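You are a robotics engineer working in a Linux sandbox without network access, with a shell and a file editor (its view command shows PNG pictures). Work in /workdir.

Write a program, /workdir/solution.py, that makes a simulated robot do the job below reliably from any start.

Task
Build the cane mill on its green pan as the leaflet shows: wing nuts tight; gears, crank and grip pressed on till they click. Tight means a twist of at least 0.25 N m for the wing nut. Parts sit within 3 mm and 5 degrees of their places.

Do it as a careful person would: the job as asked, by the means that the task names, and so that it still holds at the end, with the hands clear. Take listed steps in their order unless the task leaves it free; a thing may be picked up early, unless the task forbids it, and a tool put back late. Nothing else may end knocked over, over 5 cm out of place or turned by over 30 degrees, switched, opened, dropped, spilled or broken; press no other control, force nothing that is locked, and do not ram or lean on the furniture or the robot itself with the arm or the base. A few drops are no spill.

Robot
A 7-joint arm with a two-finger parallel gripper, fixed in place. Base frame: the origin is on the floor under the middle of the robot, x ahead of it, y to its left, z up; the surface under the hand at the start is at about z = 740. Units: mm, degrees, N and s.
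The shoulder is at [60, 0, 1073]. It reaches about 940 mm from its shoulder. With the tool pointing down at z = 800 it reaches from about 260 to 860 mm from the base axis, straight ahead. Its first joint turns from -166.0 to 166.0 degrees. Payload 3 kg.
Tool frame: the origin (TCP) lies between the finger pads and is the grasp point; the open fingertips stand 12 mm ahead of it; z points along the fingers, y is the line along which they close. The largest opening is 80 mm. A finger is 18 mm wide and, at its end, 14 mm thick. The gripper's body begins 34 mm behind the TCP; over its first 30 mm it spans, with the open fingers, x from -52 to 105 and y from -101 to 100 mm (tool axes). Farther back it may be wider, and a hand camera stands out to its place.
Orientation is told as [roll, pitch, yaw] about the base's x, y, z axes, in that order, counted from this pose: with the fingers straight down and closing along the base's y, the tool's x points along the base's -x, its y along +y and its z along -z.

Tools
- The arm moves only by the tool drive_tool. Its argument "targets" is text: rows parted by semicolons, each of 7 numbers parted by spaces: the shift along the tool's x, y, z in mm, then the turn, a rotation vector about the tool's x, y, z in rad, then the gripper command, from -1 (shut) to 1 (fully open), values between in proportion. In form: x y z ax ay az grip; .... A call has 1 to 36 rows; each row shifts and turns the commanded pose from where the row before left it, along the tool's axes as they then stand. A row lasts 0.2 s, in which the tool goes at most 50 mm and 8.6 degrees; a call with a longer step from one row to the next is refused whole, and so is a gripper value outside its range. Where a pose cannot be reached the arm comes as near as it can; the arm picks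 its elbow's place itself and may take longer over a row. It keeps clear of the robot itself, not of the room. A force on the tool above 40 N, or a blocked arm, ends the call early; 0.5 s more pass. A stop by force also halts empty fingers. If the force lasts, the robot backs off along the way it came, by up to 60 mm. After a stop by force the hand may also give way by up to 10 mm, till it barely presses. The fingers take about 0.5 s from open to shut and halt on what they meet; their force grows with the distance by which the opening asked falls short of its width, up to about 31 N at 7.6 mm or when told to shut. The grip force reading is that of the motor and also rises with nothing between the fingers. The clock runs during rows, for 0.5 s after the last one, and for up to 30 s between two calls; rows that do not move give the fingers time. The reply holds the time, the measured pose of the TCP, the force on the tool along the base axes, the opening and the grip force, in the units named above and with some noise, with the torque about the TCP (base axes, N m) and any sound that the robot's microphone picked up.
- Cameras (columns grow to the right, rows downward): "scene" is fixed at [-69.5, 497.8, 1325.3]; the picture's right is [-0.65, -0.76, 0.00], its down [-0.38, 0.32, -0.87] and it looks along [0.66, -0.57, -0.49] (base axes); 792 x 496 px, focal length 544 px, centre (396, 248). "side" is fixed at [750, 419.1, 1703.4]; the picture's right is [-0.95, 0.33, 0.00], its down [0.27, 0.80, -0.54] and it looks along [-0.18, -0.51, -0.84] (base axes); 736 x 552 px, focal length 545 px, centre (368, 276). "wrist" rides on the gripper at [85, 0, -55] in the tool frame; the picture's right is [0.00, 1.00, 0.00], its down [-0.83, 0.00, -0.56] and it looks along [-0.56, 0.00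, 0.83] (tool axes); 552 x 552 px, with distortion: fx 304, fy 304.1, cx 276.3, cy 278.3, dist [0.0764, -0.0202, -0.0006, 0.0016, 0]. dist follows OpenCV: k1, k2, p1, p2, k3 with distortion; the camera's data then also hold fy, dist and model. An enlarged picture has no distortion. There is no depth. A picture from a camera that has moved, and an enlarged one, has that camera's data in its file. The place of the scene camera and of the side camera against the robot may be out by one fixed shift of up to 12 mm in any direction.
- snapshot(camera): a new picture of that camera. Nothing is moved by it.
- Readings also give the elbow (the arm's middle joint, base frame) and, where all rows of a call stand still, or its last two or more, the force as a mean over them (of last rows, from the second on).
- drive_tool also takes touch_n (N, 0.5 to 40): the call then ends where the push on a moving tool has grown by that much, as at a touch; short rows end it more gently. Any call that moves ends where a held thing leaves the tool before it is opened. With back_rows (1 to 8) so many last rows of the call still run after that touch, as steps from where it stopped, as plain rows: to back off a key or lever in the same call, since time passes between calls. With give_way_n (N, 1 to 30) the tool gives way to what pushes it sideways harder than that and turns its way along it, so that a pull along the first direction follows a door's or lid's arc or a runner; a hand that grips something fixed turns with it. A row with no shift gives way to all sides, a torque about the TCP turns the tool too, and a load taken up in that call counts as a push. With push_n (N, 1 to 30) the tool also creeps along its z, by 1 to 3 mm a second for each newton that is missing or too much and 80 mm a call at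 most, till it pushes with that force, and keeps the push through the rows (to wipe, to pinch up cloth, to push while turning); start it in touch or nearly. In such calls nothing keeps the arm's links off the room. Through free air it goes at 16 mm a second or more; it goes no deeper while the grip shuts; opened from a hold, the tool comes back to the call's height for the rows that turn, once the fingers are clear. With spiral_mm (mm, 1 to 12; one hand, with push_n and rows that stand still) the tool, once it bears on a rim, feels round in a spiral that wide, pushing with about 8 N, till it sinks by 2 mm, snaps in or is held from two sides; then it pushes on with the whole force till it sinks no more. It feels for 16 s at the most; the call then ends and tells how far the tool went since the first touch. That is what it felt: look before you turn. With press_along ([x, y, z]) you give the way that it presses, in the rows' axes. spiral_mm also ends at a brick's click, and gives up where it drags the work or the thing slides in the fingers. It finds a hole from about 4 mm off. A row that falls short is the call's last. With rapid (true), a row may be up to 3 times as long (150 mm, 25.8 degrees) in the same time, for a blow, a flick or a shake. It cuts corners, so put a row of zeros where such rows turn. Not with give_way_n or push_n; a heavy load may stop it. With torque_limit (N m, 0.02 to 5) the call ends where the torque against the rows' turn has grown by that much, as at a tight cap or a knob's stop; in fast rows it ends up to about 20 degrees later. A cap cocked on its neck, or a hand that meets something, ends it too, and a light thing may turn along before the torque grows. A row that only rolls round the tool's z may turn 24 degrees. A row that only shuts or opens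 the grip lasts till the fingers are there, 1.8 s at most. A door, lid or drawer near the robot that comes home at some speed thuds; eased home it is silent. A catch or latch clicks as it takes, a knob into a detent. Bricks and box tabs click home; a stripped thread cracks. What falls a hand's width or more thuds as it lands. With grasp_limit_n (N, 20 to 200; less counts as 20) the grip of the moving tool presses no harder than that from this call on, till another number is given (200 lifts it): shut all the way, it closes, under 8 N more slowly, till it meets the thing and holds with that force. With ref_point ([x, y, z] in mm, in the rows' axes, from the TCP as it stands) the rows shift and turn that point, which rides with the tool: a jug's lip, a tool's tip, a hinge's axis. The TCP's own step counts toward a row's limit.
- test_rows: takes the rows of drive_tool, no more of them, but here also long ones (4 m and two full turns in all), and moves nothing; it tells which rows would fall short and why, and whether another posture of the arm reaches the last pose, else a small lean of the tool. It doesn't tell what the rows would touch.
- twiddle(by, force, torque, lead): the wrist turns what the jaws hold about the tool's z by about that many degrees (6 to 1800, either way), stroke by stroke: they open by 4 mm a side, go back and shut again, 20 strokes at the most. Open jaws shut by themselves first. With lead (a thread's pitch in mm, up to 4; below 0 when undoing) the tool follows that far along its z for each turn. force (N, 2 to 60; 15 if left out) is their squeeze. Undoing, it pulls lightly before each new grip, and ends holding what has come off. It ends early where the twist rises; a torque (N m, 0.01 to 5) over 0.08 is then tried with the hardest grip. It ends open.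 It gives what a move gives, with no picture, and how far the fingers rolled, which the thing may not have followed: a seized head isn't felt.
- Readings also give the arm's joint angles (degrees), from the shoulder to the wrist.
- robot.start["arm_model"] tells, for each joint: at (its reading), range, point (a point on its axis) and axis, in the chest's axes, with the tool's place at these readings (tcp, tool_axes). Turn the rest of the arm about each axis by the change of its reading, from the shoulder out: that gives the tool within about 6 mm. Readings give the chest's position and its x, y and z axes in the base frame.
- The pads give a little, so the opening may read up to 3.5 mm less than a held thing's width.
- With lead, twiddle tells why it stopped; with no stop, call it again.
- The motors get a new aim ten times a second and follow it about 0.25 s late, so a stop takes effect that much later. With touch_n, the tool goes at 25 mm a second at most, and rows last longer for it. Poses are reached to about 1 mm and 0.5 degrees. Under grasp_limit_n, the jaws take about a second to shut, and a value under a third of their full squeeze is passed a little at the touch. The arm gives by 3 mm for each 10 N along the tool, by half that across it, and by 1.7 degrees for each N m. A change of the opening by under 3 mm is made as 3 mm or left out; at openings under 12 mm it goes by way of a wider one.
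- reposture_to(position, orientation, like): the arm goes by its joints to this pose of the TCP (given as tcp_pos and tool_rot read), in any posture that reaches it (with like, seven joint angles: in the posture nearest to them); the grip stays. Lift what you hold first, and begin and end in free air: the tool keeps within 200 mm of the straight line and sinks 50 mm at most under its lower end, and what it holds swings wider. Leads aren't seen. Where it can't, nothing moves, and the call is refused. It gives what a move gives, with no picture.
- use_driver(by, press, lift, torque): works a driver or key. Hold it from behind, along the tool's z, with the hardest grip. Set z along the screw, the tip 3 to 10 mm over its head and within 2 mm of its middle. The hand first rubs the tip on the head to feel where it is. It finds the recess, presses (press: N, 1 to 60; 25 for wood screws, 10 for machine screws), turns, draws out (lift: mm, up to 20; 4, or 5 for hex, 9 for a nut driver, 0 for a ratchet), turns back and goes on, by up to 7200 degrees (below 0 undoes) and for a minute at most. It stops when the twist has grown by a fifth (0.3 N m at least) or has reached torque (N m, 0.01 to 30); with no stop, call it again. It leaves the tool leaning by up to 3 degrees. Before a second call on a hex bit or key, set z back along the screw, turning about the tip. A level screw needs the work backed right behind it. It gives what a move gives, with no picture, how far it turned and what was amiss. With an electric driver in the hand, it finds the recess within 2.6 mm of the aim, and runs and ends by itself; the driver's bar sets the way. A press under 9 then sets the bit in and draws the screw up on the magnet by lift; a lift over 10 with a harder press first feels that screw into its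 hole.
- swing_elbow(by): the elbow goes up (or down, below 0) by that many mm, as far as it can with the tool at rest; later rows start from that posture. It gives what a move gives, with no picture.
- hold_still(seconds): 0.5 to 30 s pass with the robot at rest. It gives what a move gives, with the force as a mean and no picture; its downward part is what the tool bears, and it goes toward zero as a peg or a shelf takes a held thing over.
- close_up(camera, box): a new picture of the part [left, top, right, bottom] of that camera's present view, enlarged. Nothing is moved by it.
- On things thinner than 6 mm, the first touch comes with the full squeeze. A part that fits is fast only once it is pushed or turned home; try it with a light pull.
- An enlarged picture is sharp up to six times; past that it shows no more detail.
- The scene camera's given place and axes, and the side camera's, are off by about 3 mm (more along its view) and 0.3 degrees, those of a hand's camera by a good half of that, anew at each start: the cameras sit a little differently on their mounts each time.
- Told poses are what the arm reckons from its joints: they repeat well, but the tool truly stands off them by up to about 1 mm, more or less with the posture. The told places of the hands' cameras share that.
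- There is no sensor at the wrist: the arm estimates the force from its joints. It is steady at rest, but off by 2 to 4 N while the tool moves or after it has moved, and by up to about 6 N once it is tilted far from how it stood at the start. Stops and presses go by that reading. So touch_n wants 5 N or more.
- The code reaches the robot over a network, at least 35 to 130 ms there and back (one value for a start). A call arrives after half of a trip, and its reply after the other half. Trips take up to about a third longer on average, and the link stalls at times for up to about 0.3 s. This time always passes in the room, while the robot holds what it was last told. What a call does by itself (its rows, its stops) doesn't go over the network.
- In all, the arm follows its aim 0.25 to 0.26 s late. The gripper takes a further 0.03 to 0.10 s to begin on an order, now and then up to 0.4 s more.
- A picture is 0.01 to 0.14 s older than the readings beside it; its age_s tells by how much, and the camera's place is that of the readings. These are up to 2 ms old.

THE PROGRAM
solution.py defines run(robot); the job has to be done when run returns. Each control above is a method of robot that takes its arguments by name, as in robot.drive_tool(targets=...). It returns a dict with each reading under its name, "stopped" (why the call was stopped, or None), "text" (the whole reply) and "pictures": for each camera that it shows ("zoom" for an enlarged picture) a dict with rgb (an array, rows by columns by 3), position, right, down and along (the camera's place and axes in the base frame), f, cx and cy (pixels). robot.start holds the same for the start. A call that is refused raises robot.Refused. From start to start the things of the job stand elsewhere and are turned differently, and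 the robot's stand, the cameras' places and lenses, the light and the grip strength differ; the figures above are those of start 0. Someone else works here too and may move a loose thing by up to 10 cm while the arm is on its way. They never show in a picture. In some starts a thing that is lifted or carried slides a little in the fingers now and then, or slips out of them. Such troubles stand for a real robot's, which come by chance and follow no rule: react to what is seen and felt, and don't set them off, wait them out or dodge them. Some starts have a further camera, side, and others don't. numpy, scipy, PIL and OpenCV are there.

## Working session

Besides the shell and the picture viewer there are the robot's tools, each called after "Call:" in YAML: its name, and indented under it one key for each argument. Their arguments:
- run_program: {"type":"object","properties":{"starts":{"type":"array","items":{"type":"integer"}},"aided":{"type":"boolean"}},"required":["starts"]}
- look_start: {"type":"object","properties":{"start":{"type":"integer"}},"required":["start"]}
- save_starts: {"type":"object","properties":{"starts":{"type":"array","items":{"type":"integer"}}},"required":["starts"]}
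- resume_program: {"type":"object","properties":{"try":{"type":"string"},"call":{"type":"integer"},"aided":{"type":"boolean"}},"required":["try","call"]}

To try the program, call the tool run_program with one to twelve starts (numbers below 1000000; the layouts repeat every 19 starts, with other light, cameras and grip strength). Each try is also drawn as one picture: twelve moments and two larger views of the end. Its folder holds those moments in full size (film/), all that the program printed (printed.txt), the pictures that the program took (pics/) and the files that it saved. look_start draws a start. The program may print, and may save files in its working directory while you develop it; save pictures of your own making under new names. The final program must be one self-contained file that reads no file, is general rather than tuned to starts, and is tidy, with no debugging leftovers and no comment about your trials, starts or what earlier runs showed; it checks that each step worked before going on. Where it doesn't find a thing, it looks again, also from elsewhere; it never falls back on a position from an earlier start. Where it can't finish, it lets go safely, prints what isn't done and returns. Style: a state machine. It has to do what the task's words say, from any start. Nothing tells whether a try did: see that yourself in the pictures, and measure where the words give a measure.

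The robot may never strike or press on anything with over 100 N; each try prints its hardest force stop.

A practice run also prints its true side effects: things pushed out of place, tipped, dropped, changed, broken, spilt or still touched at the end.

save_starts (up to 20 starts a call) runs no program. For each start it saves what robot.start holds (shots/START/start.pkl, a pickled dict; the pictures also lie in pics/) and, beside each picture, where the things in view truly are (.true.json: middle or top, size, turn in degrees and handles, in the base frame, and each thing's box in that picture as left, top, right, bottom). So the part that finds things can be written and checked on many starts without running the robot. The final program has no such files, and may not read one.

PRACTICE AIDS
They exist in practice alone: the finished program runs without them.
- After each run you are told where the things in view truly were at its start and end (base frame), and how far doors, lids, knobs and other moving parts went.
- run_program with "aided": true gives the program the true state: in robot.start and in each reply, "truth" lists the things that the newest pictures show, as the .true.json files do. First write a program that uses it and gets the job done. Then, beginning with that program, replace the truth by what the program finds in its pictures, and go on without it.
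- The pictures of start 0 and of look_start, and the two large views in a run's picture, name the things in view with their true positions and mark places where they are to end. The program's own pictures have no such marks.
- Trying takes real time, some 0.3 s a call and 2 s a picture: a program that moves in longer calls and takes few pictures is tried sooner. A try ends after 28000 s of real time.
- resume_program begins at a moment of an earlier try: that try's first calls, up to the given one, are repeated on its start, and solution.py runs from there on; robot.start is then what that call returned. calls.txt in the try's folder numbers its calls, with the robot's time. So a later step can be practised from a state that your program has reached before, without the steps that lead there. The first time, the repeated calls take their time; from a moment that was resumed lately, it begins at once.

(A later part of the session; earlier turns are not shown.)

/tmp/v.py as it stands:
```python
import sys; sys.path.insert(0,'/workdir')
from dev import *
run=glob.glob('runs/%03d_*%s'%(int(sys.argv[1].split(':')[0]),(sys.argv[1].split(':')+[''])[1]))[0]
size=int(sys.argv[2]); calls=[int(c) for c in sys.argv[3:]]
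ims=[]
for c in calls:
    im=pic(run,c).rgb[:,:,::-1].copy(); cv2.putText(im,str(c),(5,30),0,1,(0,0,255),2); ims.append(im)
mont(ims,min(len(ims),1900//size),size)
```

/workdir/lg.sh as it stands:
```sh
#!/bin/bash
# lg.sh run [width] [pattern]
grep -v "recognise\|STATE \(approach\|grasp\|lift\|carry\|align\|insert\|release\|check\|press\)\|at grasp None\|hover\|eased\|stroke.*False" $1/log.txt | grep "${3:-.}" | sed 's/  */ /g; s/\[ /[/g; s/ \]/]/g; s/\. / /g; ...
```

```bash
cd /workdir; ./lg.sh runs/022_start11 170 | tail -42; echo; for r in 022_start10 022_start14; do echo == $r; ./lg.sh runs/$r 130 "LOST\|REFUSED\|no clear\|free_part\|spiral\|search\|tamp\|pressed\|missing\|rescue\|left\|set_down\|stroke\|doubt\|check False"; done
```

```text
[58] choose bridge
[61] confirm bridge 0.82 0.94 [-1.1 -0.3 0] 0.05
[62] improvise bridge
[62] rescue grasp at [38.2 1 25.5] span 61.6 tilt [32.8] drag [-30 -52 0]
[65] confirm bridge 0.83 0.91 [0.1 -1.1 0.5] 0.15
[68] width 0.0 46 28.5 [1.1 0.7 6.3]
[70] choose bridge
[72] confirm bridge 0.09 -0.54 [0 0.1 0] 0.12
[74] confirm bridge 0.13 -0.4 [0.5 -0.1 -0.1] 1.31
[74] search bridge
[77] missing []
[77] begin_step bridge
[77] choose bridge
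[79] confirm bridge 0.82 0.93 [-0.2 0.1 0] 0.2
[80] improvise bridge
[80] begin_step bridge
[80] choose crank
[82] confirm crank 0.24 0.13 [0.3 -1.6 0] 0.19
[86] confirm crank 0.36 0.74 [-2.8 0.4 0] 1.76
[86] search crank
[89] missing []
[89] begin_step crank
[89] choose crank
[91] confirm crank 0.82 0.93 [0.2 0.1 -0.1] 0.25
[92] improvise crank
[92] rescue grasp at [111.3 7.5 31.2] span 31.4 tilt [37.3] drag None
[95] confirm crank 0.81 0.9 [0 -0.5 -0.1] 0.13
[98] at grasp stopped in row 2: the arm was blocked; the commanded pose is now the measured one [-0.2 1.2 -19.7] [2.3 2.8 0]
[100] choose crank
[102] confirm crank 0.73 0.9 [0.2 0.3 -0.1] 0.18
[103] improvise crank
[103] rescue grasp at [111.3 7.7 26.2] span 37.54 tilt [15] drag None
[106] confirm crank 0.8 0.91 [-0.1 -0.4 -0.7] 0.97
[109] width 7.2 8 36.6 [0.9 1.3 0.5]
[111] held 0.63 [16.6 4.6 24.8] [95.9 0.7 -2.7]
[114] carried False False tilt [75.6] 7.6 None
[115] carried False False tilt [75.6] 7.2 None
[116] carried False False tilt [75.6] 7.2 None
[117] carried False False tilt [75.6] 7.2 None
[117] give_up crank
[120] finish crank
[120] no clear route -0.19

== 022_start10
[42] doubt 5 [850.6 -327.6 755]
[45] missing []
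[59] rescue grasp at [0.4 -0.1 14.4] span 19.96 tilt [7.5] drag None
[72] set_down wing nut
[95] set_down grip
[195] set_down side roller
[320] set_down wing nut
[339] set_down wing nut
[452] stroke 180.1 True 0.85 -0.25
[475] free_part wing nut
[482] free_part wing nut
[483] spiral stopped in row 8: it sank and bears again, or is held from two sides; the commanded pose is now the measured one
[569] stroke 195.1 True 0.83 -0.46
[595] pressed 20 None False [-2 -0.1 16.7] 1.16
[596] pressed 30 None True [-3.9 -0.7 26.7] -0.03
[626] pressed 20 None True [-4.5 2.6 18.2] -0.32
[648] set_down steel gear
[674] pressed 20 None True [-4.4 1.5 17.7] -1.65
[695] set_down crank
[721] pressed 20 None False [-2 -0.8 18.1] 1.05
[722] pressed 30 None True [-6.8 -0.6 27.8] -0.75
[750] free_part grip
[758] pressed 20 None True [-2.5 3 18.8] -0.74
== 022_start14
[30] left sleeve [537.1 253.1 788.8]
[56] doubt 5 [493.8 129.6 755]
[61] doubt 1 [593.7 81.1 755]
[64] doubt 5 [741.7 -44.9 755]
[67] doubt 1 [702.2 -414.8 755]
[71] doubt 1 [726.1 423.6 755]
[74] doubt 1 [696.9 -520.9 755]
[77] missing []
[89] search grip
[89] missing []
[106] set_down grip
[128] search strainer
[131] missing []
[172] no clear route -27.15
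[200] set_down side roller
[239] no clear route -0.24
[313] LOST stopped in row 8: the held thing left the tool; the commanded pose is now the measured one 0.0 [703.1 -518.9 783.2]
[315] search bridge
[318] missing []
[446] stroke 179.1 True 0.85 -0.22
[555] stroke 202.2 True 0.84 -0.09
[580] pressed 20 None False [-3.8 1.3 18] 1.06
[581] pressed 30 None True [-9.3 2.4 29.9] -0.35
[612] pressed 20 None False [-6.1 2.7 18.1] 0.89
[613] pressed 30 None True [-12.7 2.3 28.1] -1.6
[644] pressed 20 None True [-7.2 1.3 17.8] -0.24
[665] set_down crank
[691] pressed 20 None False [-3 0.7 17.5] 0.85
[692] pressed 30 None True [-6.4 2 27.2] -0.65
[711] carried False True tilt [32.3] 0.0 the held thing left the tool; the commanded pose is now the measured one
[711] LOST the held thing left the tool; the commanded pose is now the measured one 0.0 [452.1 277.3 1074.1]
[713] search grip
[716] doubt 1 [374.2 330.6 756.1]
[719] missing []
[739] pressed 20 None True [-1.4 3.4 20.2] -0.33
```

View /workdir/runs/022_start10/film.png

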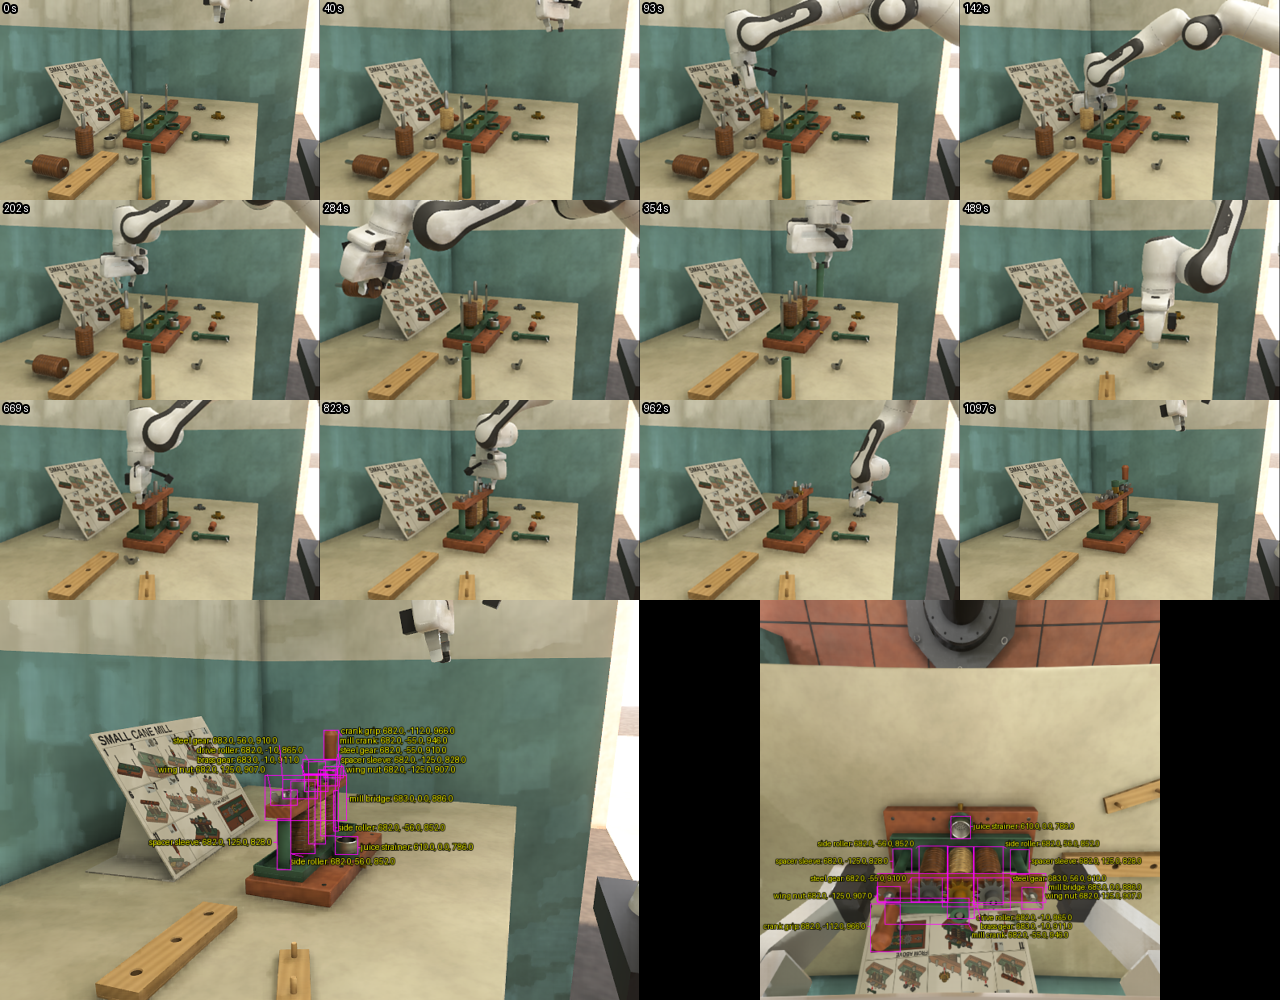

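```bash
cd /workdir && awk '/^== (98|112|113|114|115) /{p=1;print;next} /^==/{p=0} p' runs/022_start11/replies.txt | cut -c1-420 | grep -v "^chest\|^elbow\|^$" | head -60; python3 /tmp/v.py 22:11 470 65 95 106 111
```

```text
== 98 drive_tool {'touch_n': 9} 5 
 clock: 170.8
tcp_pos: [883.8, -54.5, 772.2]
tool_rot: [3.9, 37.1, 179.0]
contact_force: [2.3, 2.8, 0.0]
ft_torque: [-0.09, 0.12, -0.18]
grip_width: 51.6
grip_force: 0.2
joint angles: [-1.4, 66.0, -3.6, 74.4, -3.3, 2.5, -176.2]
joints allow a turn about the tool's z of: [340.0, -70.0]
the forearm leant on something, up to 20 N
stops so far: 2
stopped in row 2: the arm was blocked; the commanded pose is now the measured one
== 112 reposture_to {'position': [890.8, -53.3, 1049.8674870671093], 'orientation': [2.2999999999999967, 15.29999999999999, -168.19999999999996], 'like': [-4.744319636079076, 52.49913276615301, 1.453213278216148, 45.796552372015626, 0.8253528447218365, 66.36464650910382, -195.7392322753962]} 1 
 clock: 192.6
tcp_pos: [890.2, -53.8, 1049.2]
tool_rot: [2.4, 15.2, -168.1]
contact_force: [0.5, 1.0, -2.4]
ft_torque: [0.0, -0.02, -0.04]
grip_width: 7.2
grip_force: 37.2
joint angles: [-6.0, 52.3, 4.1, 46.4, -1.6, 66.1, -195.0]
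stops so far: 2
== 113 reposture_to {'position': [540.0863502236979, -273.96134240004045, 1049.8674870671093], 'orientation': [-67.94429839316805, -45.91721977217032, 148.85504825846718], 'like': [-54.66910807607164, 26.134998385399424, 6.259043349956378, 99.71403621929285, 54.56195849434859, 105.36743292380113, -176.41098013977674]} 1 
 clock: 195.2
tcp_pos: [540.2, -274.3, 1049.7]
tool_rot: [-67.5, -45.9, 148.5]
contact_force: [-1.8, 5.9, -6.7]
ft_torque: [0.27, -0.06, -0.46]
grip_width: 7.2
grip_force: 37.2
joint angles: [-54.5, 26.1, 6.1, 99.7, 54.4, 105.2, -176.4]
stops so far: 2
== 114 reposture_to {'position': [540.0863502236979, -273.96134240004045, 857.9197035502993], 'orientation': [-67.94429839316805, -45.91721977217032, 148.85504825846718], 'like': [-52.828790151081634, 45.51685502944938, 5.496790138260666, 96.80997633290089, 51.51063532244277, 94.7172326043654, -189.2407833450771]} 1 
 clock: 196.5
tcp_pos: [540.2, -274.9, 865.6]
tool_rot: [-69.1, -45.8, 149.6]
contact_force: [-5.5, 7.5, 17.0]
ft_torque: [0.43, -0.16, -0.21]
grip_width: 7.6
grip_force: 37.0
joint angles: [-53.4, 45.2, 5.9, 96.7, 51.7, 95.6, -189.0]
stops so far: 2
== 115 reposture_to {'position': [540.0863502236979, -273.96134240004045, 857.9197035502993], 'orientation': [-67.94429839316805, -45.91721977217032, 148.85504825846718], 'like': [-52.828790151081634, 45.51685502944938, 5.496790138260666, 96.80997633290089, 51.51063532244277, 94.7172326043654, -189.2407833450771]} 1 
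 clock: 197.5
tcp_pos: [539.5, -274.5, 865.1]
tool_rot: [-69.1, -45.9, 149.7]
contact_force: [-5.3, 7.3, 16.9]
ft_torque: [0.52, -0.22, -0.15]
grip_width: 7.2
grip_force: 37.5
joint angles: [-53.4, 45.2, 5.9, 96.7, 51.7, 95.5, -189.0]
stops so far: 2
```

View /workdir/tmp/a.png

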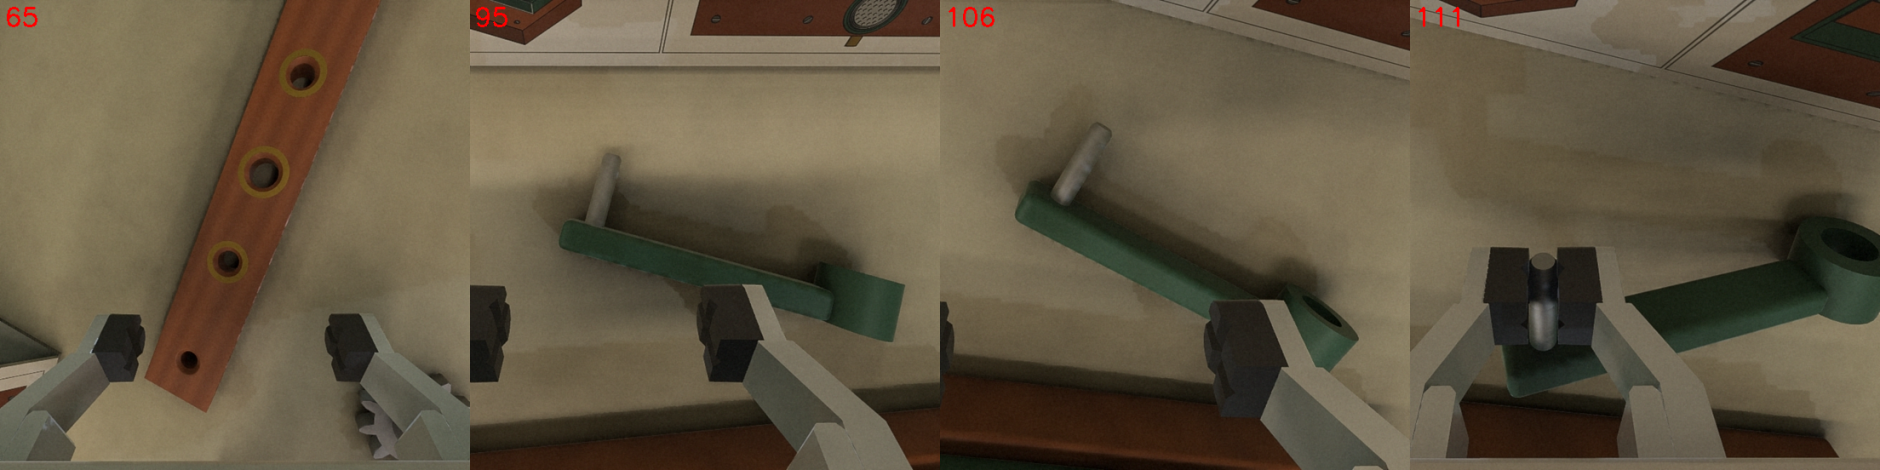

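View /workdir/runs/022_start11/film.png

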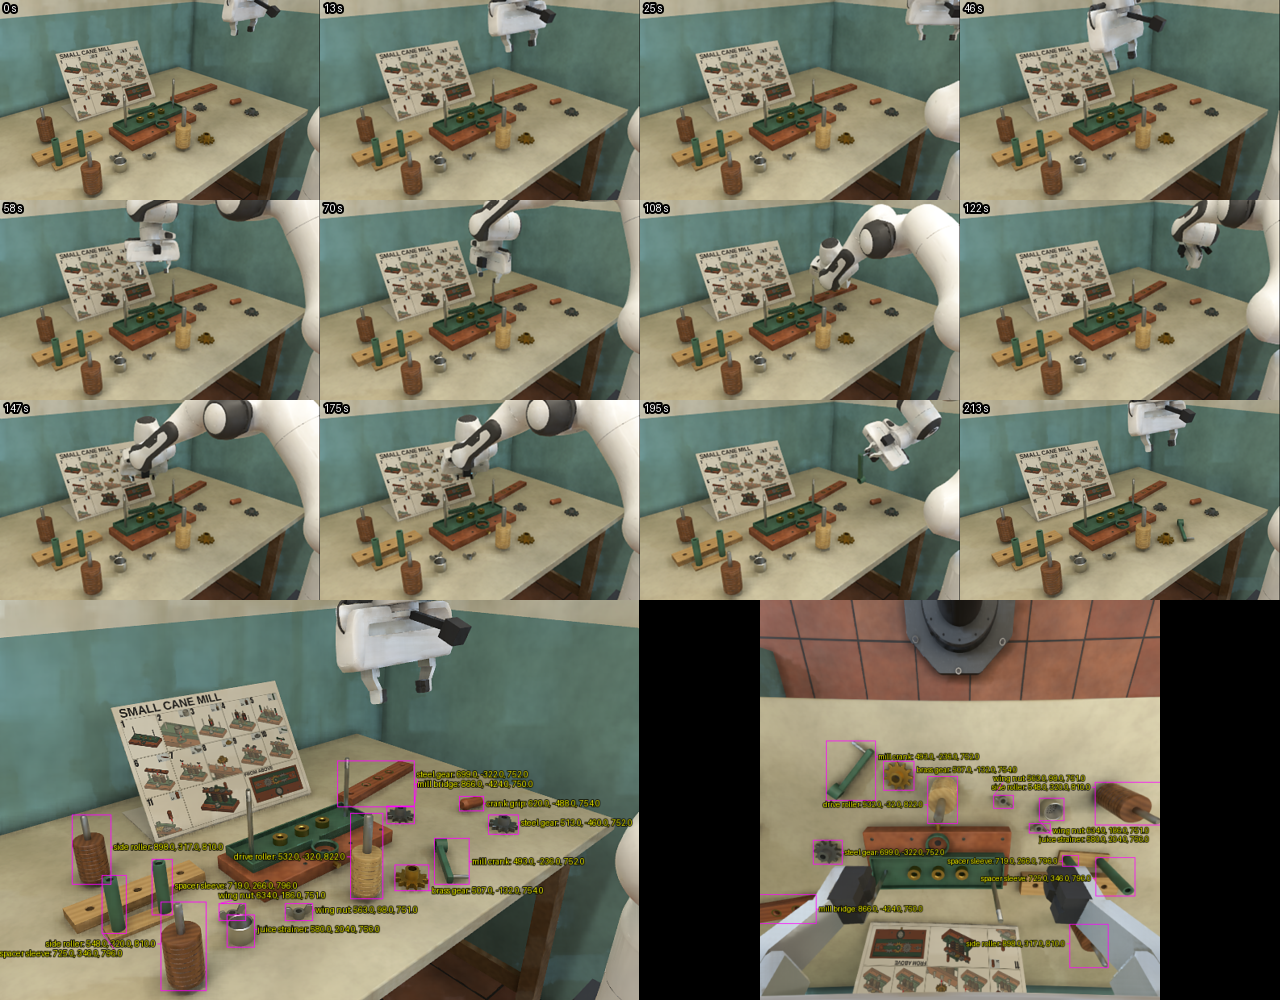

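```bash
cd /workdir && wc -l src/*.py && cat src/10_geometry.py src/15_hand.py src/20_parts.py
```

```text
   216 src/10_geometry.py
    64 src/15_hand.py
   202 src/20_parts.py
   167 src/30_vision.py
   132 src/35_finding.py
   162 src/40_arm.py
    74 src/50_scene.py
    35 src/55_steps.py
   419 src/60_planning.py
   297 src/70_eyes.py
   437 src/80_build.py
  2205 total
"""Builds the small cane mill on its green pan, in the order of the leaflet.

Poses are 4 x 4 matrices; units are mm, degrees, N and s.
"""
import collections
import functools
import itertools
import math

import cv2
import numpy as np
from scipy.spatial import cKDTree
from scipy.spatial.transform import Rotation

TABLE_Z = 740.0
X, Y, Z = np.eye(3)


# ---------------------------------------------------------------- poses

def pose(rot=None, at=(0, 0, 0)):
    T = np.eye(4)
    if rot is not None:
        T[:3, :3] = rot
    T[:3, 3] = at
    return T


def shift(x, y, z):
    return pose(at=(x, y, z))


def turn(axis, degrees):
    return pose(Rotation.from_rotvec(np.asarray(axis) * math.radians(degrees)).as_matrix())


def screw(v):
    """Pose from a shift (mm) and a rotation vector (rad)."""
    return pose(Rotation.from_rotvec(v[3:]).as_matrix(), v[:3])


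def unscrew(T):
    return np.r_[T[:3, 3], Rotation.from_matrix(T[:3, :3]).as_rotvec()]


def inverse(T):
    return pose(T[:3, :3].T, -T[:3, :3].T @ T[:3, 3])


def carry(T, points):
    return np.asarray(points) @ T[:3, :3].T + T[:3, 3]


def unit(v):
    v = np.asarray(v, float)
    return v / np.maximum(np.linalg.norm(v, axis=-1, keepdims=True), 1e-9)


def heading(v):
    return math.degrees(math.atan2(v[1], v[0]))


def wrap(degrees, period=360.0):
    return (degrees + period / 2) % period - period / 2


def angle(a, b):
    return math.degrees(math.acos(np.clip(unit(a) @ unit(b), -1, 1)))


def raised(T, dz):
    return shift(0, 0, dz) @ T


def about(point, T):
    """The turn T, made about a point instead of the origin."""
    return pose(at=point) @ T @ pose(at=-np.asarray(point))


def swing(a, b):
    """The least turn that takes direction a to direction b."""
    return turn(unit(np.cross(a, b)), angle(a, b))


def gap(A, B):
    """Distance and angle between two poses."""
    v = unscrew(inverse(A) @ B)
    return np.linalg.norm(v[:3]), math.degrees(np.linalg.norm(v[3:]))


# ---------------------------------------------------------------- shapes

TABLE, RED, PALE, GREEN, BRASS, GREY, OTHER = range(7)


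def circle(r, z, x=0.0, y=0.0, n=32):
    a = np.arange(n) * 2 * np.pi / n
    return np.column_stack([x + r * np.cos(a), y + r * np.sin(a), np.full(n, float(z))])


class Solid:
    """A convex body stretched over rings of corners that run anticlockwise."""

    def __init__(self, colour, rings, place=np.eye(4), outline=True):
        self.colour, self.outline = colour, outline
        self.rings = v = carry(place, np.array(rings, float))
        w = np.roll(v, -1, 1)
        sides = unit(np.cross(w[:-1] + w[1:] - v[:-1] - v[1:], v[1:] + w[1:] - v[:-1] - w[:-1]))
        cap = np.broadcast_to(place[:3, 2], (1,) + v.shape[1:])
        faces = np.concatenate([-cap, sides, cap])
        rims = np.stack([v, w, faces[:-1], faces[1:]], 2)
        seams = np.stack([v[:-1], v[1:], np.roll(sides, 1, 1), sides], 2)
        self.edges = np.concatenate([rims.reshape(-1, 4, 3), seams.reshape(-1, 4, 3)])
        self.normals = np.vstack([sides.reshape(-1, 3), -cap[0, :1], cap[0, :1]])
        self.corners = v.reshape(-1, 3)
        self.offsets = (self.corners @ self.normals.T).max(0)

    def distance(self, points):
        return (points @ self.normals.T - self.offsets).max(-1)

    def skin(self, spacing):
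        """Points spread over the surface."""
        v, middle = self.rings, self.rings.mean(1, keepdims=True)
        rings = [middle[0] + 0 * v[0], *v, middle[-1] + 0 * v[-1]]
        points = []
        for a, b in zip(rings[:-1], rings[1:]):
            for t in np.linspace(0, 1, int(np.linalg.norm(b - a, axis=1).max() / spacing) + 2):
                ring = a + t * (b - a)
                step = np.roll(ring, -1, 0) - ring
                s = np.linspace(0, 1, int(np.linalg.norm(step, axis=1).max() / spacing) + 2)
                points.append((ring + s[:, None, None] * step).reshape(-1, 3))
        points = np.vstack(points)
        return points[np.unique(np.round(points / (0.7 * spacing)), axis=0, return_index=True)[1]]


def lathe(colour, profile, x=0.0, y=0.0, n=32, **more):
    return Solid(colour, [circle(r, z, x, y, n) for r, z in profile], **more)


def prism(colour, polygon, z0, z1, **more):
    return Solid(colour, [[(x, y, z) for x, y in polygon] for z in (z0, z1)], **more)


def block(colour, x0, x1, y0, y1, z0, z1, **more):
    return prism(colour, [(x0, y0), (x1, y0), (x1, y1), (x0, y1)], z0, z1, **more)


def rim(r, z, x=0.0, y=0.0, facing=1.0):
    """The edge of a hole or a mark on a level face."""
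    v = circle(r, z, x, y)
    normal = np.broadcast_to(facing * Z, v.shape)
    return np.stack([v, np.roll(v, -1, 0), normal, normal], 1)


class Shape:
    """A rigid thing made of convex solids, with the edges that a picture can show of it."""

    def __init__(self, solids, rims=(), spacing=2.0):
        self.solids = solids
        self.normals = np.vstack([s.normals for s in solids]).astype(np.float32)
        self.offsets = np.concatenate([s.offsets for s in solids]).astype(np.float32)
        self.starts = np.cumsum([0] + [len(s.offsets) for s in solids[:-1]])
        self.corners = np.vstack([s.corners for s in solids])
        low, high = self.corners.min(0), self.corners.max(0)
        self.middle = (low + high) / 2
        self.radius = np.linalg.norm(self.corners - self.middle, axis=1).max()
        found = [self._sample(s.edges, spacing, s) for s in solids if s.outline]
        found += [self._sample(r, spacing, None) for r in rims]
        if found:
            self.points, self.tangents, self.left, self.right, self.sharp = (
                np.concatenate(column) for column in zip(*found))
        self._skins = {}

    def _sample(self, edges, spacing, solid):
        count = (np.linalg.norm(edges[:, 1] - edges[:, 0], axis=1) / spacing + 0.863).astype(int)
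        count = np.maximum(count, 1)
        a, b, left, right = np.repeat(edges, count, 0).transpose(1, 0, 2)
        t = np.concatenate([(np.arange(n) + 0.5) / n for n in count])
        points = a + t[:, None] * (b - a)
        keep = np.ones(len(points), bool)
        for other in self.solids:
            if solid is not None and other is not solid and other.colour == solid.colour:
                keep &= other.distance(points) > 0.05
        sharp = (np.sum(left * right, 1) < 0.75) | (solid is None)
        return points[keep], unit(b - a)[keep], left[keep], right[keep], sharp[keep]

    def skin(self, spacing):
        if spacing not in self._skins:
            self._skins[spacing] = np.vstack([s.skin(spacing) for s in self.solids])
        return self._skins[spacing]

    def distance(self, points):
        """Distance of points from the shape: never too large, below 0 inside."""
        planes = points.astype(np.float32) @ self.normals.T - self.offsets
        return np.maximum.reduceat(planes, self.starts, 1).min(1)

    def hides(self, points, eye):
        """Which of the points lie behind the shape, seen from the eye."""
        rays = eye - points
        t = np.clip(np.sum((self.middle - points) * rays, 1) / np.sum(rays * rays, 1), 0, 1)
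        near = np.linalg.norm(points + t[:, None] * rays - self.middle, axis=1) < self.radius
        hidden = np.zeros(len(points), bool)
        if near.any():
            a = points[near].astype(np.float32) @ self.normals.T - self.offsets + 0.25
            b = rays[near].astype(np.float32) @ self.normals.T
            t = -a / np.where(np.abs(b) < 1e-6, 1e-6, b)
            enter = np.maximum.reduceat(np.where(b <= -1e-6, t, 0), self.starts, 1)
            leave = np.minimum.reduceat(np.where(b > -1e-6, t, 1), self.starts, 1)
            hidden[near] = (np.maximum(enter, 0) < np.minimum(leave, 1)).any(1)
        return hidden

    def contour(self, eye):
        """Indices of the edge points that face the eye as a corner or an outline."""
        rays = unit(eye - self.points)
        left, right = np.sum(self.left * rays, 1), np.sum(self.right * rays, 1)
        return np.flatnonzero(np.where(self.sharp, np.maximum(left, right) > 0.03, left * right < 0))


# ---------------------------------------------------------------- the hand

POINTING_DOWN = np.diag([-1.0, 1.0, -1.0])
OPEN = 80.0
PAD_MIDDLE = 3.0

# Boxes (x0, x1, y0, y1, z0, z1) in the tool frame, mirrored in y; a finger's y counts from its pad.
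BODY_BOXES = np.array([(-19, 19, -101, 101, -45, -34), (-22, 22, -103, 103, -90, -45),
                       (-32, 32, -103, 103, -155, -88), (-55, -28, -18, 18, -130, -43),
                       (72, 109, -15, 15, -130, -47), (30, 80, -8, 8, -130, -65),
                       (-46, 46, -46, 46, -290, -105)], np.float32)
FINGER_BOXES = np.array([(-6.5, 6.5, 0, 15, 9, 12), (-9, 9, 0, 15, -6, 9.5), (-10, 10, 7, 21, -15, -6),
                         (-10.5, 10.5, 11, 27, -34, -15)], np.float32)


def tool_pose(at, yaw=0.0, pitch=0.0, roll=0.0):
    return pose(Rotation.from_euler("xyz", (roll, pitch, yaw), degrees=True).as_matrix() @ POINTING_DOWN, at)


def box_distance(points, boxes):
    """Distance of each point from the nearest box."""
    outside = np.maximum(np.maximum(boxes[:, ::2] - points[:, None], points[:, None] - boxes[:, 1::2]), 0)
    return np.sqrt(np.einsum("ijk,ijk->ij", outside, outside).min(1))


def hand_clearance(tools, widths, play, points, far=30.0):
    """Room (up to far) between the points and, at each tool pose, the hand's body and its fingers.

    The fingers move between the widths and an opening that is wider by play.
    """
    body, fingers = np.full((2, len(tools)), far)
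    boxes = FINGER_BOXES + np.float32([0, 0, 0, play / 2, 0, 0])
    points = points.astype(np.float32)
    for first in range(0, len(tools), 64):
        some = tools[first:first + 64].astype(np.float32)
        local = points @ some[:, :3, :3] - some[:, None, :3, 3] @ some[:, :3, :3]
        x, y, z = local[..., 0], np.abs(local[..., 1]), local[..., 2]
        i, j = np.nonzero((x > -55 - far) & (x < 109 + far) & (y < 103 + far) & (z < far - 34))
        np.minimum.at(body, first + i, box_distance(local[i, j], BODY_BOXES))
        i, j = np.nonzero((np.abs(x) < 11 + far) & (y < 67 + far) & (z > -34 - far) & (z < 12 + far))
        beside = np.column_stack([x[i, j], y[i, j] - widths[first + i] / 2, z[i, j]])
        np.minimum.at(fingers, first + i, box_distance(beside, boxes))
    return body, fingers


def hand_height(tools, openings):
    """Height of the lowest corner of the hand's body, and of its fingers, at each tool pose."""
    up = tools[:, 2, :3]

    def lowest(boxes, up):
        return np.minimum(up[:, None] * boxes[:, ::2], up[:, None] * boxes[:, 1::2]).sum(2).min(1)

    lower = np.column_stack([up[:, 0], -np.abs(up[:, 1]), up[:, 2]])
    return (tools[:, 2, 3] + lowest(BODY_BOXES, up),
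            tools[:, 2, 3] + lowest(FINGER_BOXES, lower) + lower[:, 1] * openings / 2)


@functools.lru_cache(None)
def finger_shape(opening):
    """The fingers, a little enlarged, as they hide things from the hand's camera."""
    boxes = FINGER_BOXES + (-1, 1, opening / 2 - 0.5, opening / 2 + 1, -1, 1)
    return Shape([block(OTHER, *box, place=turn(Z, side), outline=False) for box in boxes for side in (0, 180)])


# ---------------------------------------------------------------- the things on the table

TEETH = 11
BUSHING_X, STUD_X, RING_Y, PIN_X, BOARD_HEIGHT = 56.0, 125.0, -71.0, 112.0, 7.8


def base_shape(walls):
    """The mill's base; without its walls only the crisp edges are left."""
    plain = dict(outline=walls)
    solids = [block(GREEN, -155, 155, -46, 46, 29, 40, outline=False),
              block(RED, -169.5, 169.5, -99.5, 54.8, 0, 29, **plain),
              block(GREEN, -155, 155, 42.5, 46, 29, 49, **plain),
              lathe(GREEN, [(27, 30), (27, 42)], y=RING_Y)]
    for side in (-1, 1):
        solids += [block(GREEN, *sorted((side * 151.5, side * 155)), -42.3, 42.3, 29, 49, **plain),
                   block(GREEN, *sorted((side * 12, side * 155)), -46, -42.5, 29, 49, **plain),
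                   lathe(GREY, [(5, 40), (5, 174), (4, 176)], side * STUD_X, n=24)]
    bushings = (-BUSHING_X, 0, BUSHING_X)
    solids += [lathe(BRASS, [(15, 40), (15, 54)], x) for x in bushings]
    screws = [rim(4, 30.8, x, -82) for x in (-150, -60, 60, 150)]
    return Shape(solids, [rim(8.1, 54, x) for x in bushings] + [rim(23.3, 42, y=RING_Y)] + screws)


def leaflet_shape():
    """The leaning card with its prop, the boxes ruled on it and its most colourful drawings."""
    lean = turn(X, 90 - 28)
    drawings = [[(-89, 39), (-16, 11), (7, 31), (-3, 69), (-70, 87)]]
    drawings += [[(x - 35, y + 8), (x + 17, y - 11), (x + 34, y), (x + 22, y + 12), (x - 22, y + 22)]
                 for x in (-162, -81, 0, 81, 162) for y in (112, 201)]
    rules = [((-202, y), (202, y)) for y in (8, 97, 186)] + [((x, 97), (x, 270)) for x in (-121.3, -40.5, 40.5, 121.3)]
    return Shape([block(GREY, -210.5, 210.5, 0, 297, -1.5, 0, place=lean),
                  prism(OTHER, [(8, 0), (160, 0), (136, 242)], -170, 170, place=turn(Z, 90) @ turn(X, 90), outline=False),
                  block(RED, 52, 192, 16.5, 81, 0, 0.3, place=lean)]
                 + [prism(RED, corners, 0, 0.3, place=lean, outline=False) for corners in drawings],
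                 [carry(lean, [[(*a, 0.4), (*b, 0.4), Z, Z] for a, b in rules])], 4)


def roller_shape(colour, radius, length):
    return Shape([lathe(colour, [(26, 13), (27, 14), (27, 90), (26, 91)]), lathe(GREY, [(4.3, 0), (6, 2.5), (6, 14)]),
                  lathe(GREY, [(radius, 90), (radius, length - 4), (radius - 2.4, length)])])


def bridge_shape():
    holes = [(10.5, 0)] + [(r, side * x) for side in (-1, 1) for r, x in ((8.6, BUSHING_X), (7.3, STUD_X))]
    rings = [(14.5, 0), (12.5, -BUSHING_X), (12.5, BUSHING_X)]
    return Shape([block(RED, -149.9, 149.9, -22.9, 22.9, 0.2, 19.8)],
                 [rim(r, 20, x) for r, x in holes + rings] + [rim(r, 0, x, facing=-1) for r, x in holes])


def nut_shape():
    wing = [(9, 2.6), (17.4, 5.8), (24.3, 14.9), (21.8, 22.5), (15.3, 22.3), (9, 13.2)]
    wings = [prism(GREY, wing, -1.9, 1.9, place=turn(Z, side) @ turn(X, 90)) for side in (0, 180)]
    return Shape([lathe(GREY, [(10, 0), (10, 12.2)])] + wings, bore(5.3, 12.2), 1.0)


def gear_shape(colour, radius, height):
    tooth = [(21, -3.3), (27.6, -2.75), (31.5, -1), (31.5, 1), (27.6, 2.75), (21, 3.3)]
    teeth = [prism(colour, tooth, 0, 10, place=turn(Z, k * 360 / TEETH)) for k in range(TEETH)]
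    return Shape([lathe(colour, [(22.6, 0), (22.6, 10)], n=44), lathe(colour, [(13, 9), (13, height)])] + teeth,
                 bore(radius, height), 1.5)


def crank_shape():
    section = [(y + 2.7 * math.cos(a), z + 2.7 * math.sin(a))
               for k, (y, z) in enumerate(((6.3, 9.3), (-6.3, 9.3), (-6.3, 2.7), (6.3, 2.7)))
               for a in np.radians(90 * k + np.arange(0, 91, 30))]
    return Shape([prism(GREEN, section, 10, 122.3, place=turn(Z, 90) @ turn(X, 90)), lathe(GREEN, [(15, 0), (15, 22)]),
                  lathe(GREY, [(4, 10), (4, 40.5), (3, 42)], PIN_X, n=24)], bore(8.3, 22), 1.5)


def grip_shape():
    return Shape([lathe(RED, [(13, 0), (13, 31)]), lathe(RED, [(13, 30.9), (14.9, 49.2), (9, 58)])],
                 [rim(6.1, 0, facing=-1)], 1.5)


def bore(radius, height):
    return [rim(radius, height), rim(radius, 0, facing=-1)]


class Kind:
    """A sort of thing: its shape, the ways it can lie, and where the fingers can take it.

    fold is the number of turns about z that leave it looking the same, 0 if it is round;
    a pinch is (x, z, width, turns from y to the directions of closing, reluctance); tugs only serve to drag it;
    weight is (newtons, x, z of the centre of mass).
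    """

    def __init__(self, name, count, shape, rests, fold, pinches=(), weight=(0.0, 0, 0), tugs=(), reversible=False):
        self.name, self.count, self.shape, self.fold = name, count, shape, fold
        self.pinches, self.tugs = list(pinches), list(tugs)
        self.weight, self.centre = weight[0], np.array([weight[1], 0.0, weight[2]])
        self.colour = shape.solids[0].colour
        self.rests = [self.laid(R) for R in rests]
        self.spins = [turn(Z, a) for a in np.arange(fold or 2 * TEETH) * 360 / (fold or 2 * TEETH)]
        self.flips = [np.eye(4)] + [about(shape.middle, turn(X, 180))] * reversible

    def laid(self, R):
        """The thing turned by R, with its middle over the origin and its lowest point at z = 0."""
        middle = carry(R, self.shape.middle)
        return shift(-middle[0], -middle[1], -carry(R, self.shape.corners)[:, 2].min()) @ R

    def landings(self):
        """Each rest with the poses from which the thing, once let go, settles into it, and their lean."""
        found = []
        for rest in self.rests:
            found.append((rest, rest, 0))
            for axis in (X, -X, Y, -Y):
                leaning = [self.laid(turn(axis, lean) @ rest) for lean in range(0, 91, 15)]
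                rising = np.diff([carry(T, self.centre)[2] for T in leaning]) > 0.15
                found += [(rest, leaning[k], 15 * k) for k in range(1, 6) if rising[:k + 1].all()]
        return found

    def yaws(self, rest):
        """Turns about the vertical that cover all the looks of the thing as it lies."""
        if abs(rest[2, 2]) < 0.99:
            return np.arange(0, 360, 10)
        return np.arange(0, 360 / self.fold, 10) if self.fold else [0]

    def settled(self, T):
        """The pose in which the thing comes to rest, over the same spot, when let go at T just above z = 0."""
        lean, rest = min(((angle(landing[2, :3], T[2, :3]), rest) for rest, landing, _ in self.landings),
                         key=lambda found: found[0])
        return shift(*carry(T, self.shape.middle)[:2], 0) @ self.laid(swing(T[:3, :3] @ rest[2, :3], Z) @ T)

    def grasps(self):
        return self.holds(self.pinches)

    def rough_grasps(self):
        return self.holds(self.pinches + self.tugs)

    def holds(self, pinches):
        """Tool poses in the thing's frame at which only the pads touch it, their widths and reluctance."""
        skin, found = self.shape.skin(2.5), []
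        leans = np.array([turn(Y, a) @ pose(POINTING_DOWN) @ shift(0, 0, -PAD_MIDDLE) for a in np.arange(0, 360, 7.5)])
        for x, z, width, directions, reluctance in pinches:
            free = None
            for direction in directions:
                tools = shift(x, 0, z) @ direction @ leans
                if free is None or directions is not ALL_ROUND:
                    free = np.ones(len(tools), bool)
                    for back, wider in ((0, 2.5), (10, 8), (20, 8), (35, 8)):
                        body, fingers = hand_clearance(tools @ shift(0, 0, -back), np.full(len(tools), width + wider),
                                                       0, skin, 4)
                        free &= (body > 2.5) & (fingers > 0.4)
                found += [(tool, width, reluctance) for tool in tools[free]]
        return tuple(np.array(column) for column in zip(*found))


UP, SIDE, DOWN = np.eye(4), turn(Y, 90), turn(X, 180)
ALL_ROUND = [turn(Z, k * 180 / TEETH) for k in range(2 * TEETH)]
ACROSS, ALONG, ENDWAYS = [UP, turn(Z, 180)], [turn(Z, 90), turn(Z, -90)], [turn(X, 90), turn(X, -90)]
TUG = 10.0


def round_pinches(width, heights, reluctance=0.0):
    return [(0, z, width, ALL_ROUND, reluctance + 0.2 * i) for i, z in enumerate(heights)]


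def gear_kind(name, count, colour, radius, height):
    return Kind(name, count, gear_shape(colour, radius, height), [UP, DOWN, turn(Y, 133), SIDE], TEETH,
                round_pinches(26, (20, 22.5, 25)) + round_pinches(63, (7, 12), 2) + [(0, height / 2, height, ENDWAYS, 2)],
                (1.5, 0, 9))


BASE = Kind("base", 1, base_shape(True), [UP], 1)
BASE_EDGES = base_shape(False)
LEAFLET = Kind("leaflet", 1, leaflet_shape(), [UP], 1)
RACK = Kind("roller rack", 1, Shape([block(PALE, -120, 120, -30, 30, 0, 18.8)]), [UP], 2)
BOARD = Kind("peg board", 1, Shape([block(PALE, -60, 60, -20, 20, 0, BOARD_HEIGHT)] + [
    lathe(OTHER, [(4.5, 7), (4.5, 28)], x, n=12, outline=False) for x in (-40, 40)]), [UP], 2)
STRAINER = Kind("strainer", 1, Shape([lathe(GREY, [(21, 0), (21, 32)])], [rim(18, 32)], 1.5), [UP, SIDE, DOWN], 0,
                round_pinches(42, (25, 20, 16, 10)) + [(0, 16, 32, ENDWAYS, 2)], (0.5, 0, 12))
DRIVE_ROLLER = Kind("drive roller", 1, roller_shape(PALE, 8, 165), [UP, SIDE], 0,
                    round_pinches(16, (140, 152, 124, 108)) + round_pinches(54, (80, 66, 52, 38, 24), 0.8), (2.5, 0, 68),
                    round_pinches(12, (2,), TUG))
SIDE_ROLLER = Kind("side roller", 2, roller_shape(RED, 6, 140), [UP, SIDE], 0,
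                   round_pinches(12, (126, 132, 116, 106)) + round_pinches(54, (80, 66, 52, 38, 24), 0.8), (2, 0, 60),
                   round_pinches(12, (2,), TUG))
SLEEVE = Kind("sleeve", 2, Shape([lathe(GREEN, [(11, 0), (11, 96)])], bore(7.5, 96), 1.5), [UP, SIDE], 0,
              round_pinches(22, (92, 84, 66, 48)) + round_pinches(22, (4, 12, 30)), (0.5, 0, 48), reversible=True)
BRIDGE = Kind("bridge", 1, bridge_shape(), [UP, DOWN, turn(X, 90), turn(X, -90)], 2,
              [(x, z, 46, ACROSS, abs(x) / 40 + abs(z - 12) / 10) for x in (-80, -37, -20, 0, 20, 37, 80) for z in (12, 16, 8)]
              + [(x, 10, 20, ENDWAYS, 2) for x in (-28, 28)],
              (1.8, 0, 10), [(x, 12, 46, ACROSS, TUG) for x in (-140, -110, 110, 140)])
NUT = Kind("wing nut", 2, nut_shape(), [UP, turn(X, 116), turn(X, -116), DOWN], 2,
           [(0, z, 20, ACROSS, z - 10.5) for z in (10.5, 12.5, 6)] + [(0, 15, 48.6, ALONG, 3)], (0.3, 0, 8))
BRASS_GEAR = gear_kind("brass gear", 1, BRASS, 8.3, 28)
STEEL_GEAR = gear_kind("steel gear", 2, GREY, 6.3, 25)
CRANK = Kind("crank", 1, crank_shape(), [UP, turn(Y, 3) @ turn(X, 90), turn(Y, 3) @ turn(X, -90)], 1,
             [(0, 12, 30, ACROSS, 0), (0, 15, 30, ACROSS, 0.3), (45, 10.5, 18, ACROSS, 1.5)]
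             + [(PIN_X, z, 8, ALONG, 0.6) for z in (27, 33)] + [(0, z, 30, ALONG, 1) for z in (22, 25)]
             + [(x, 6, 12, ENDWAYS, 1) for x in (30, 48, 70, 92)] + [(0, 11, 22, ENDWAYS, 1.5)], (1.5, 48, 9))
GRIP = Kind("grip", 1, grip_shape(), [UP, turn(Y, 88), DOWN], 0,
            round_pinches(29.5, (49,)) + round_pinches(26, (24, 14), 0.3) + [(0, 29, 58, ENDWAYS, 2)], (0.3, 0, 31),
            round_pinches(26, (2,), TUG))
KINDS = [BASE, BRIDGE, RACK, DRIVE_ROLLER, SIDE_ROLLER, CRANK, BOARD, SLEEVE,
         BRASS_GEAR, STEEL_GEAR, GRIP, STRAINER, NUT]
```

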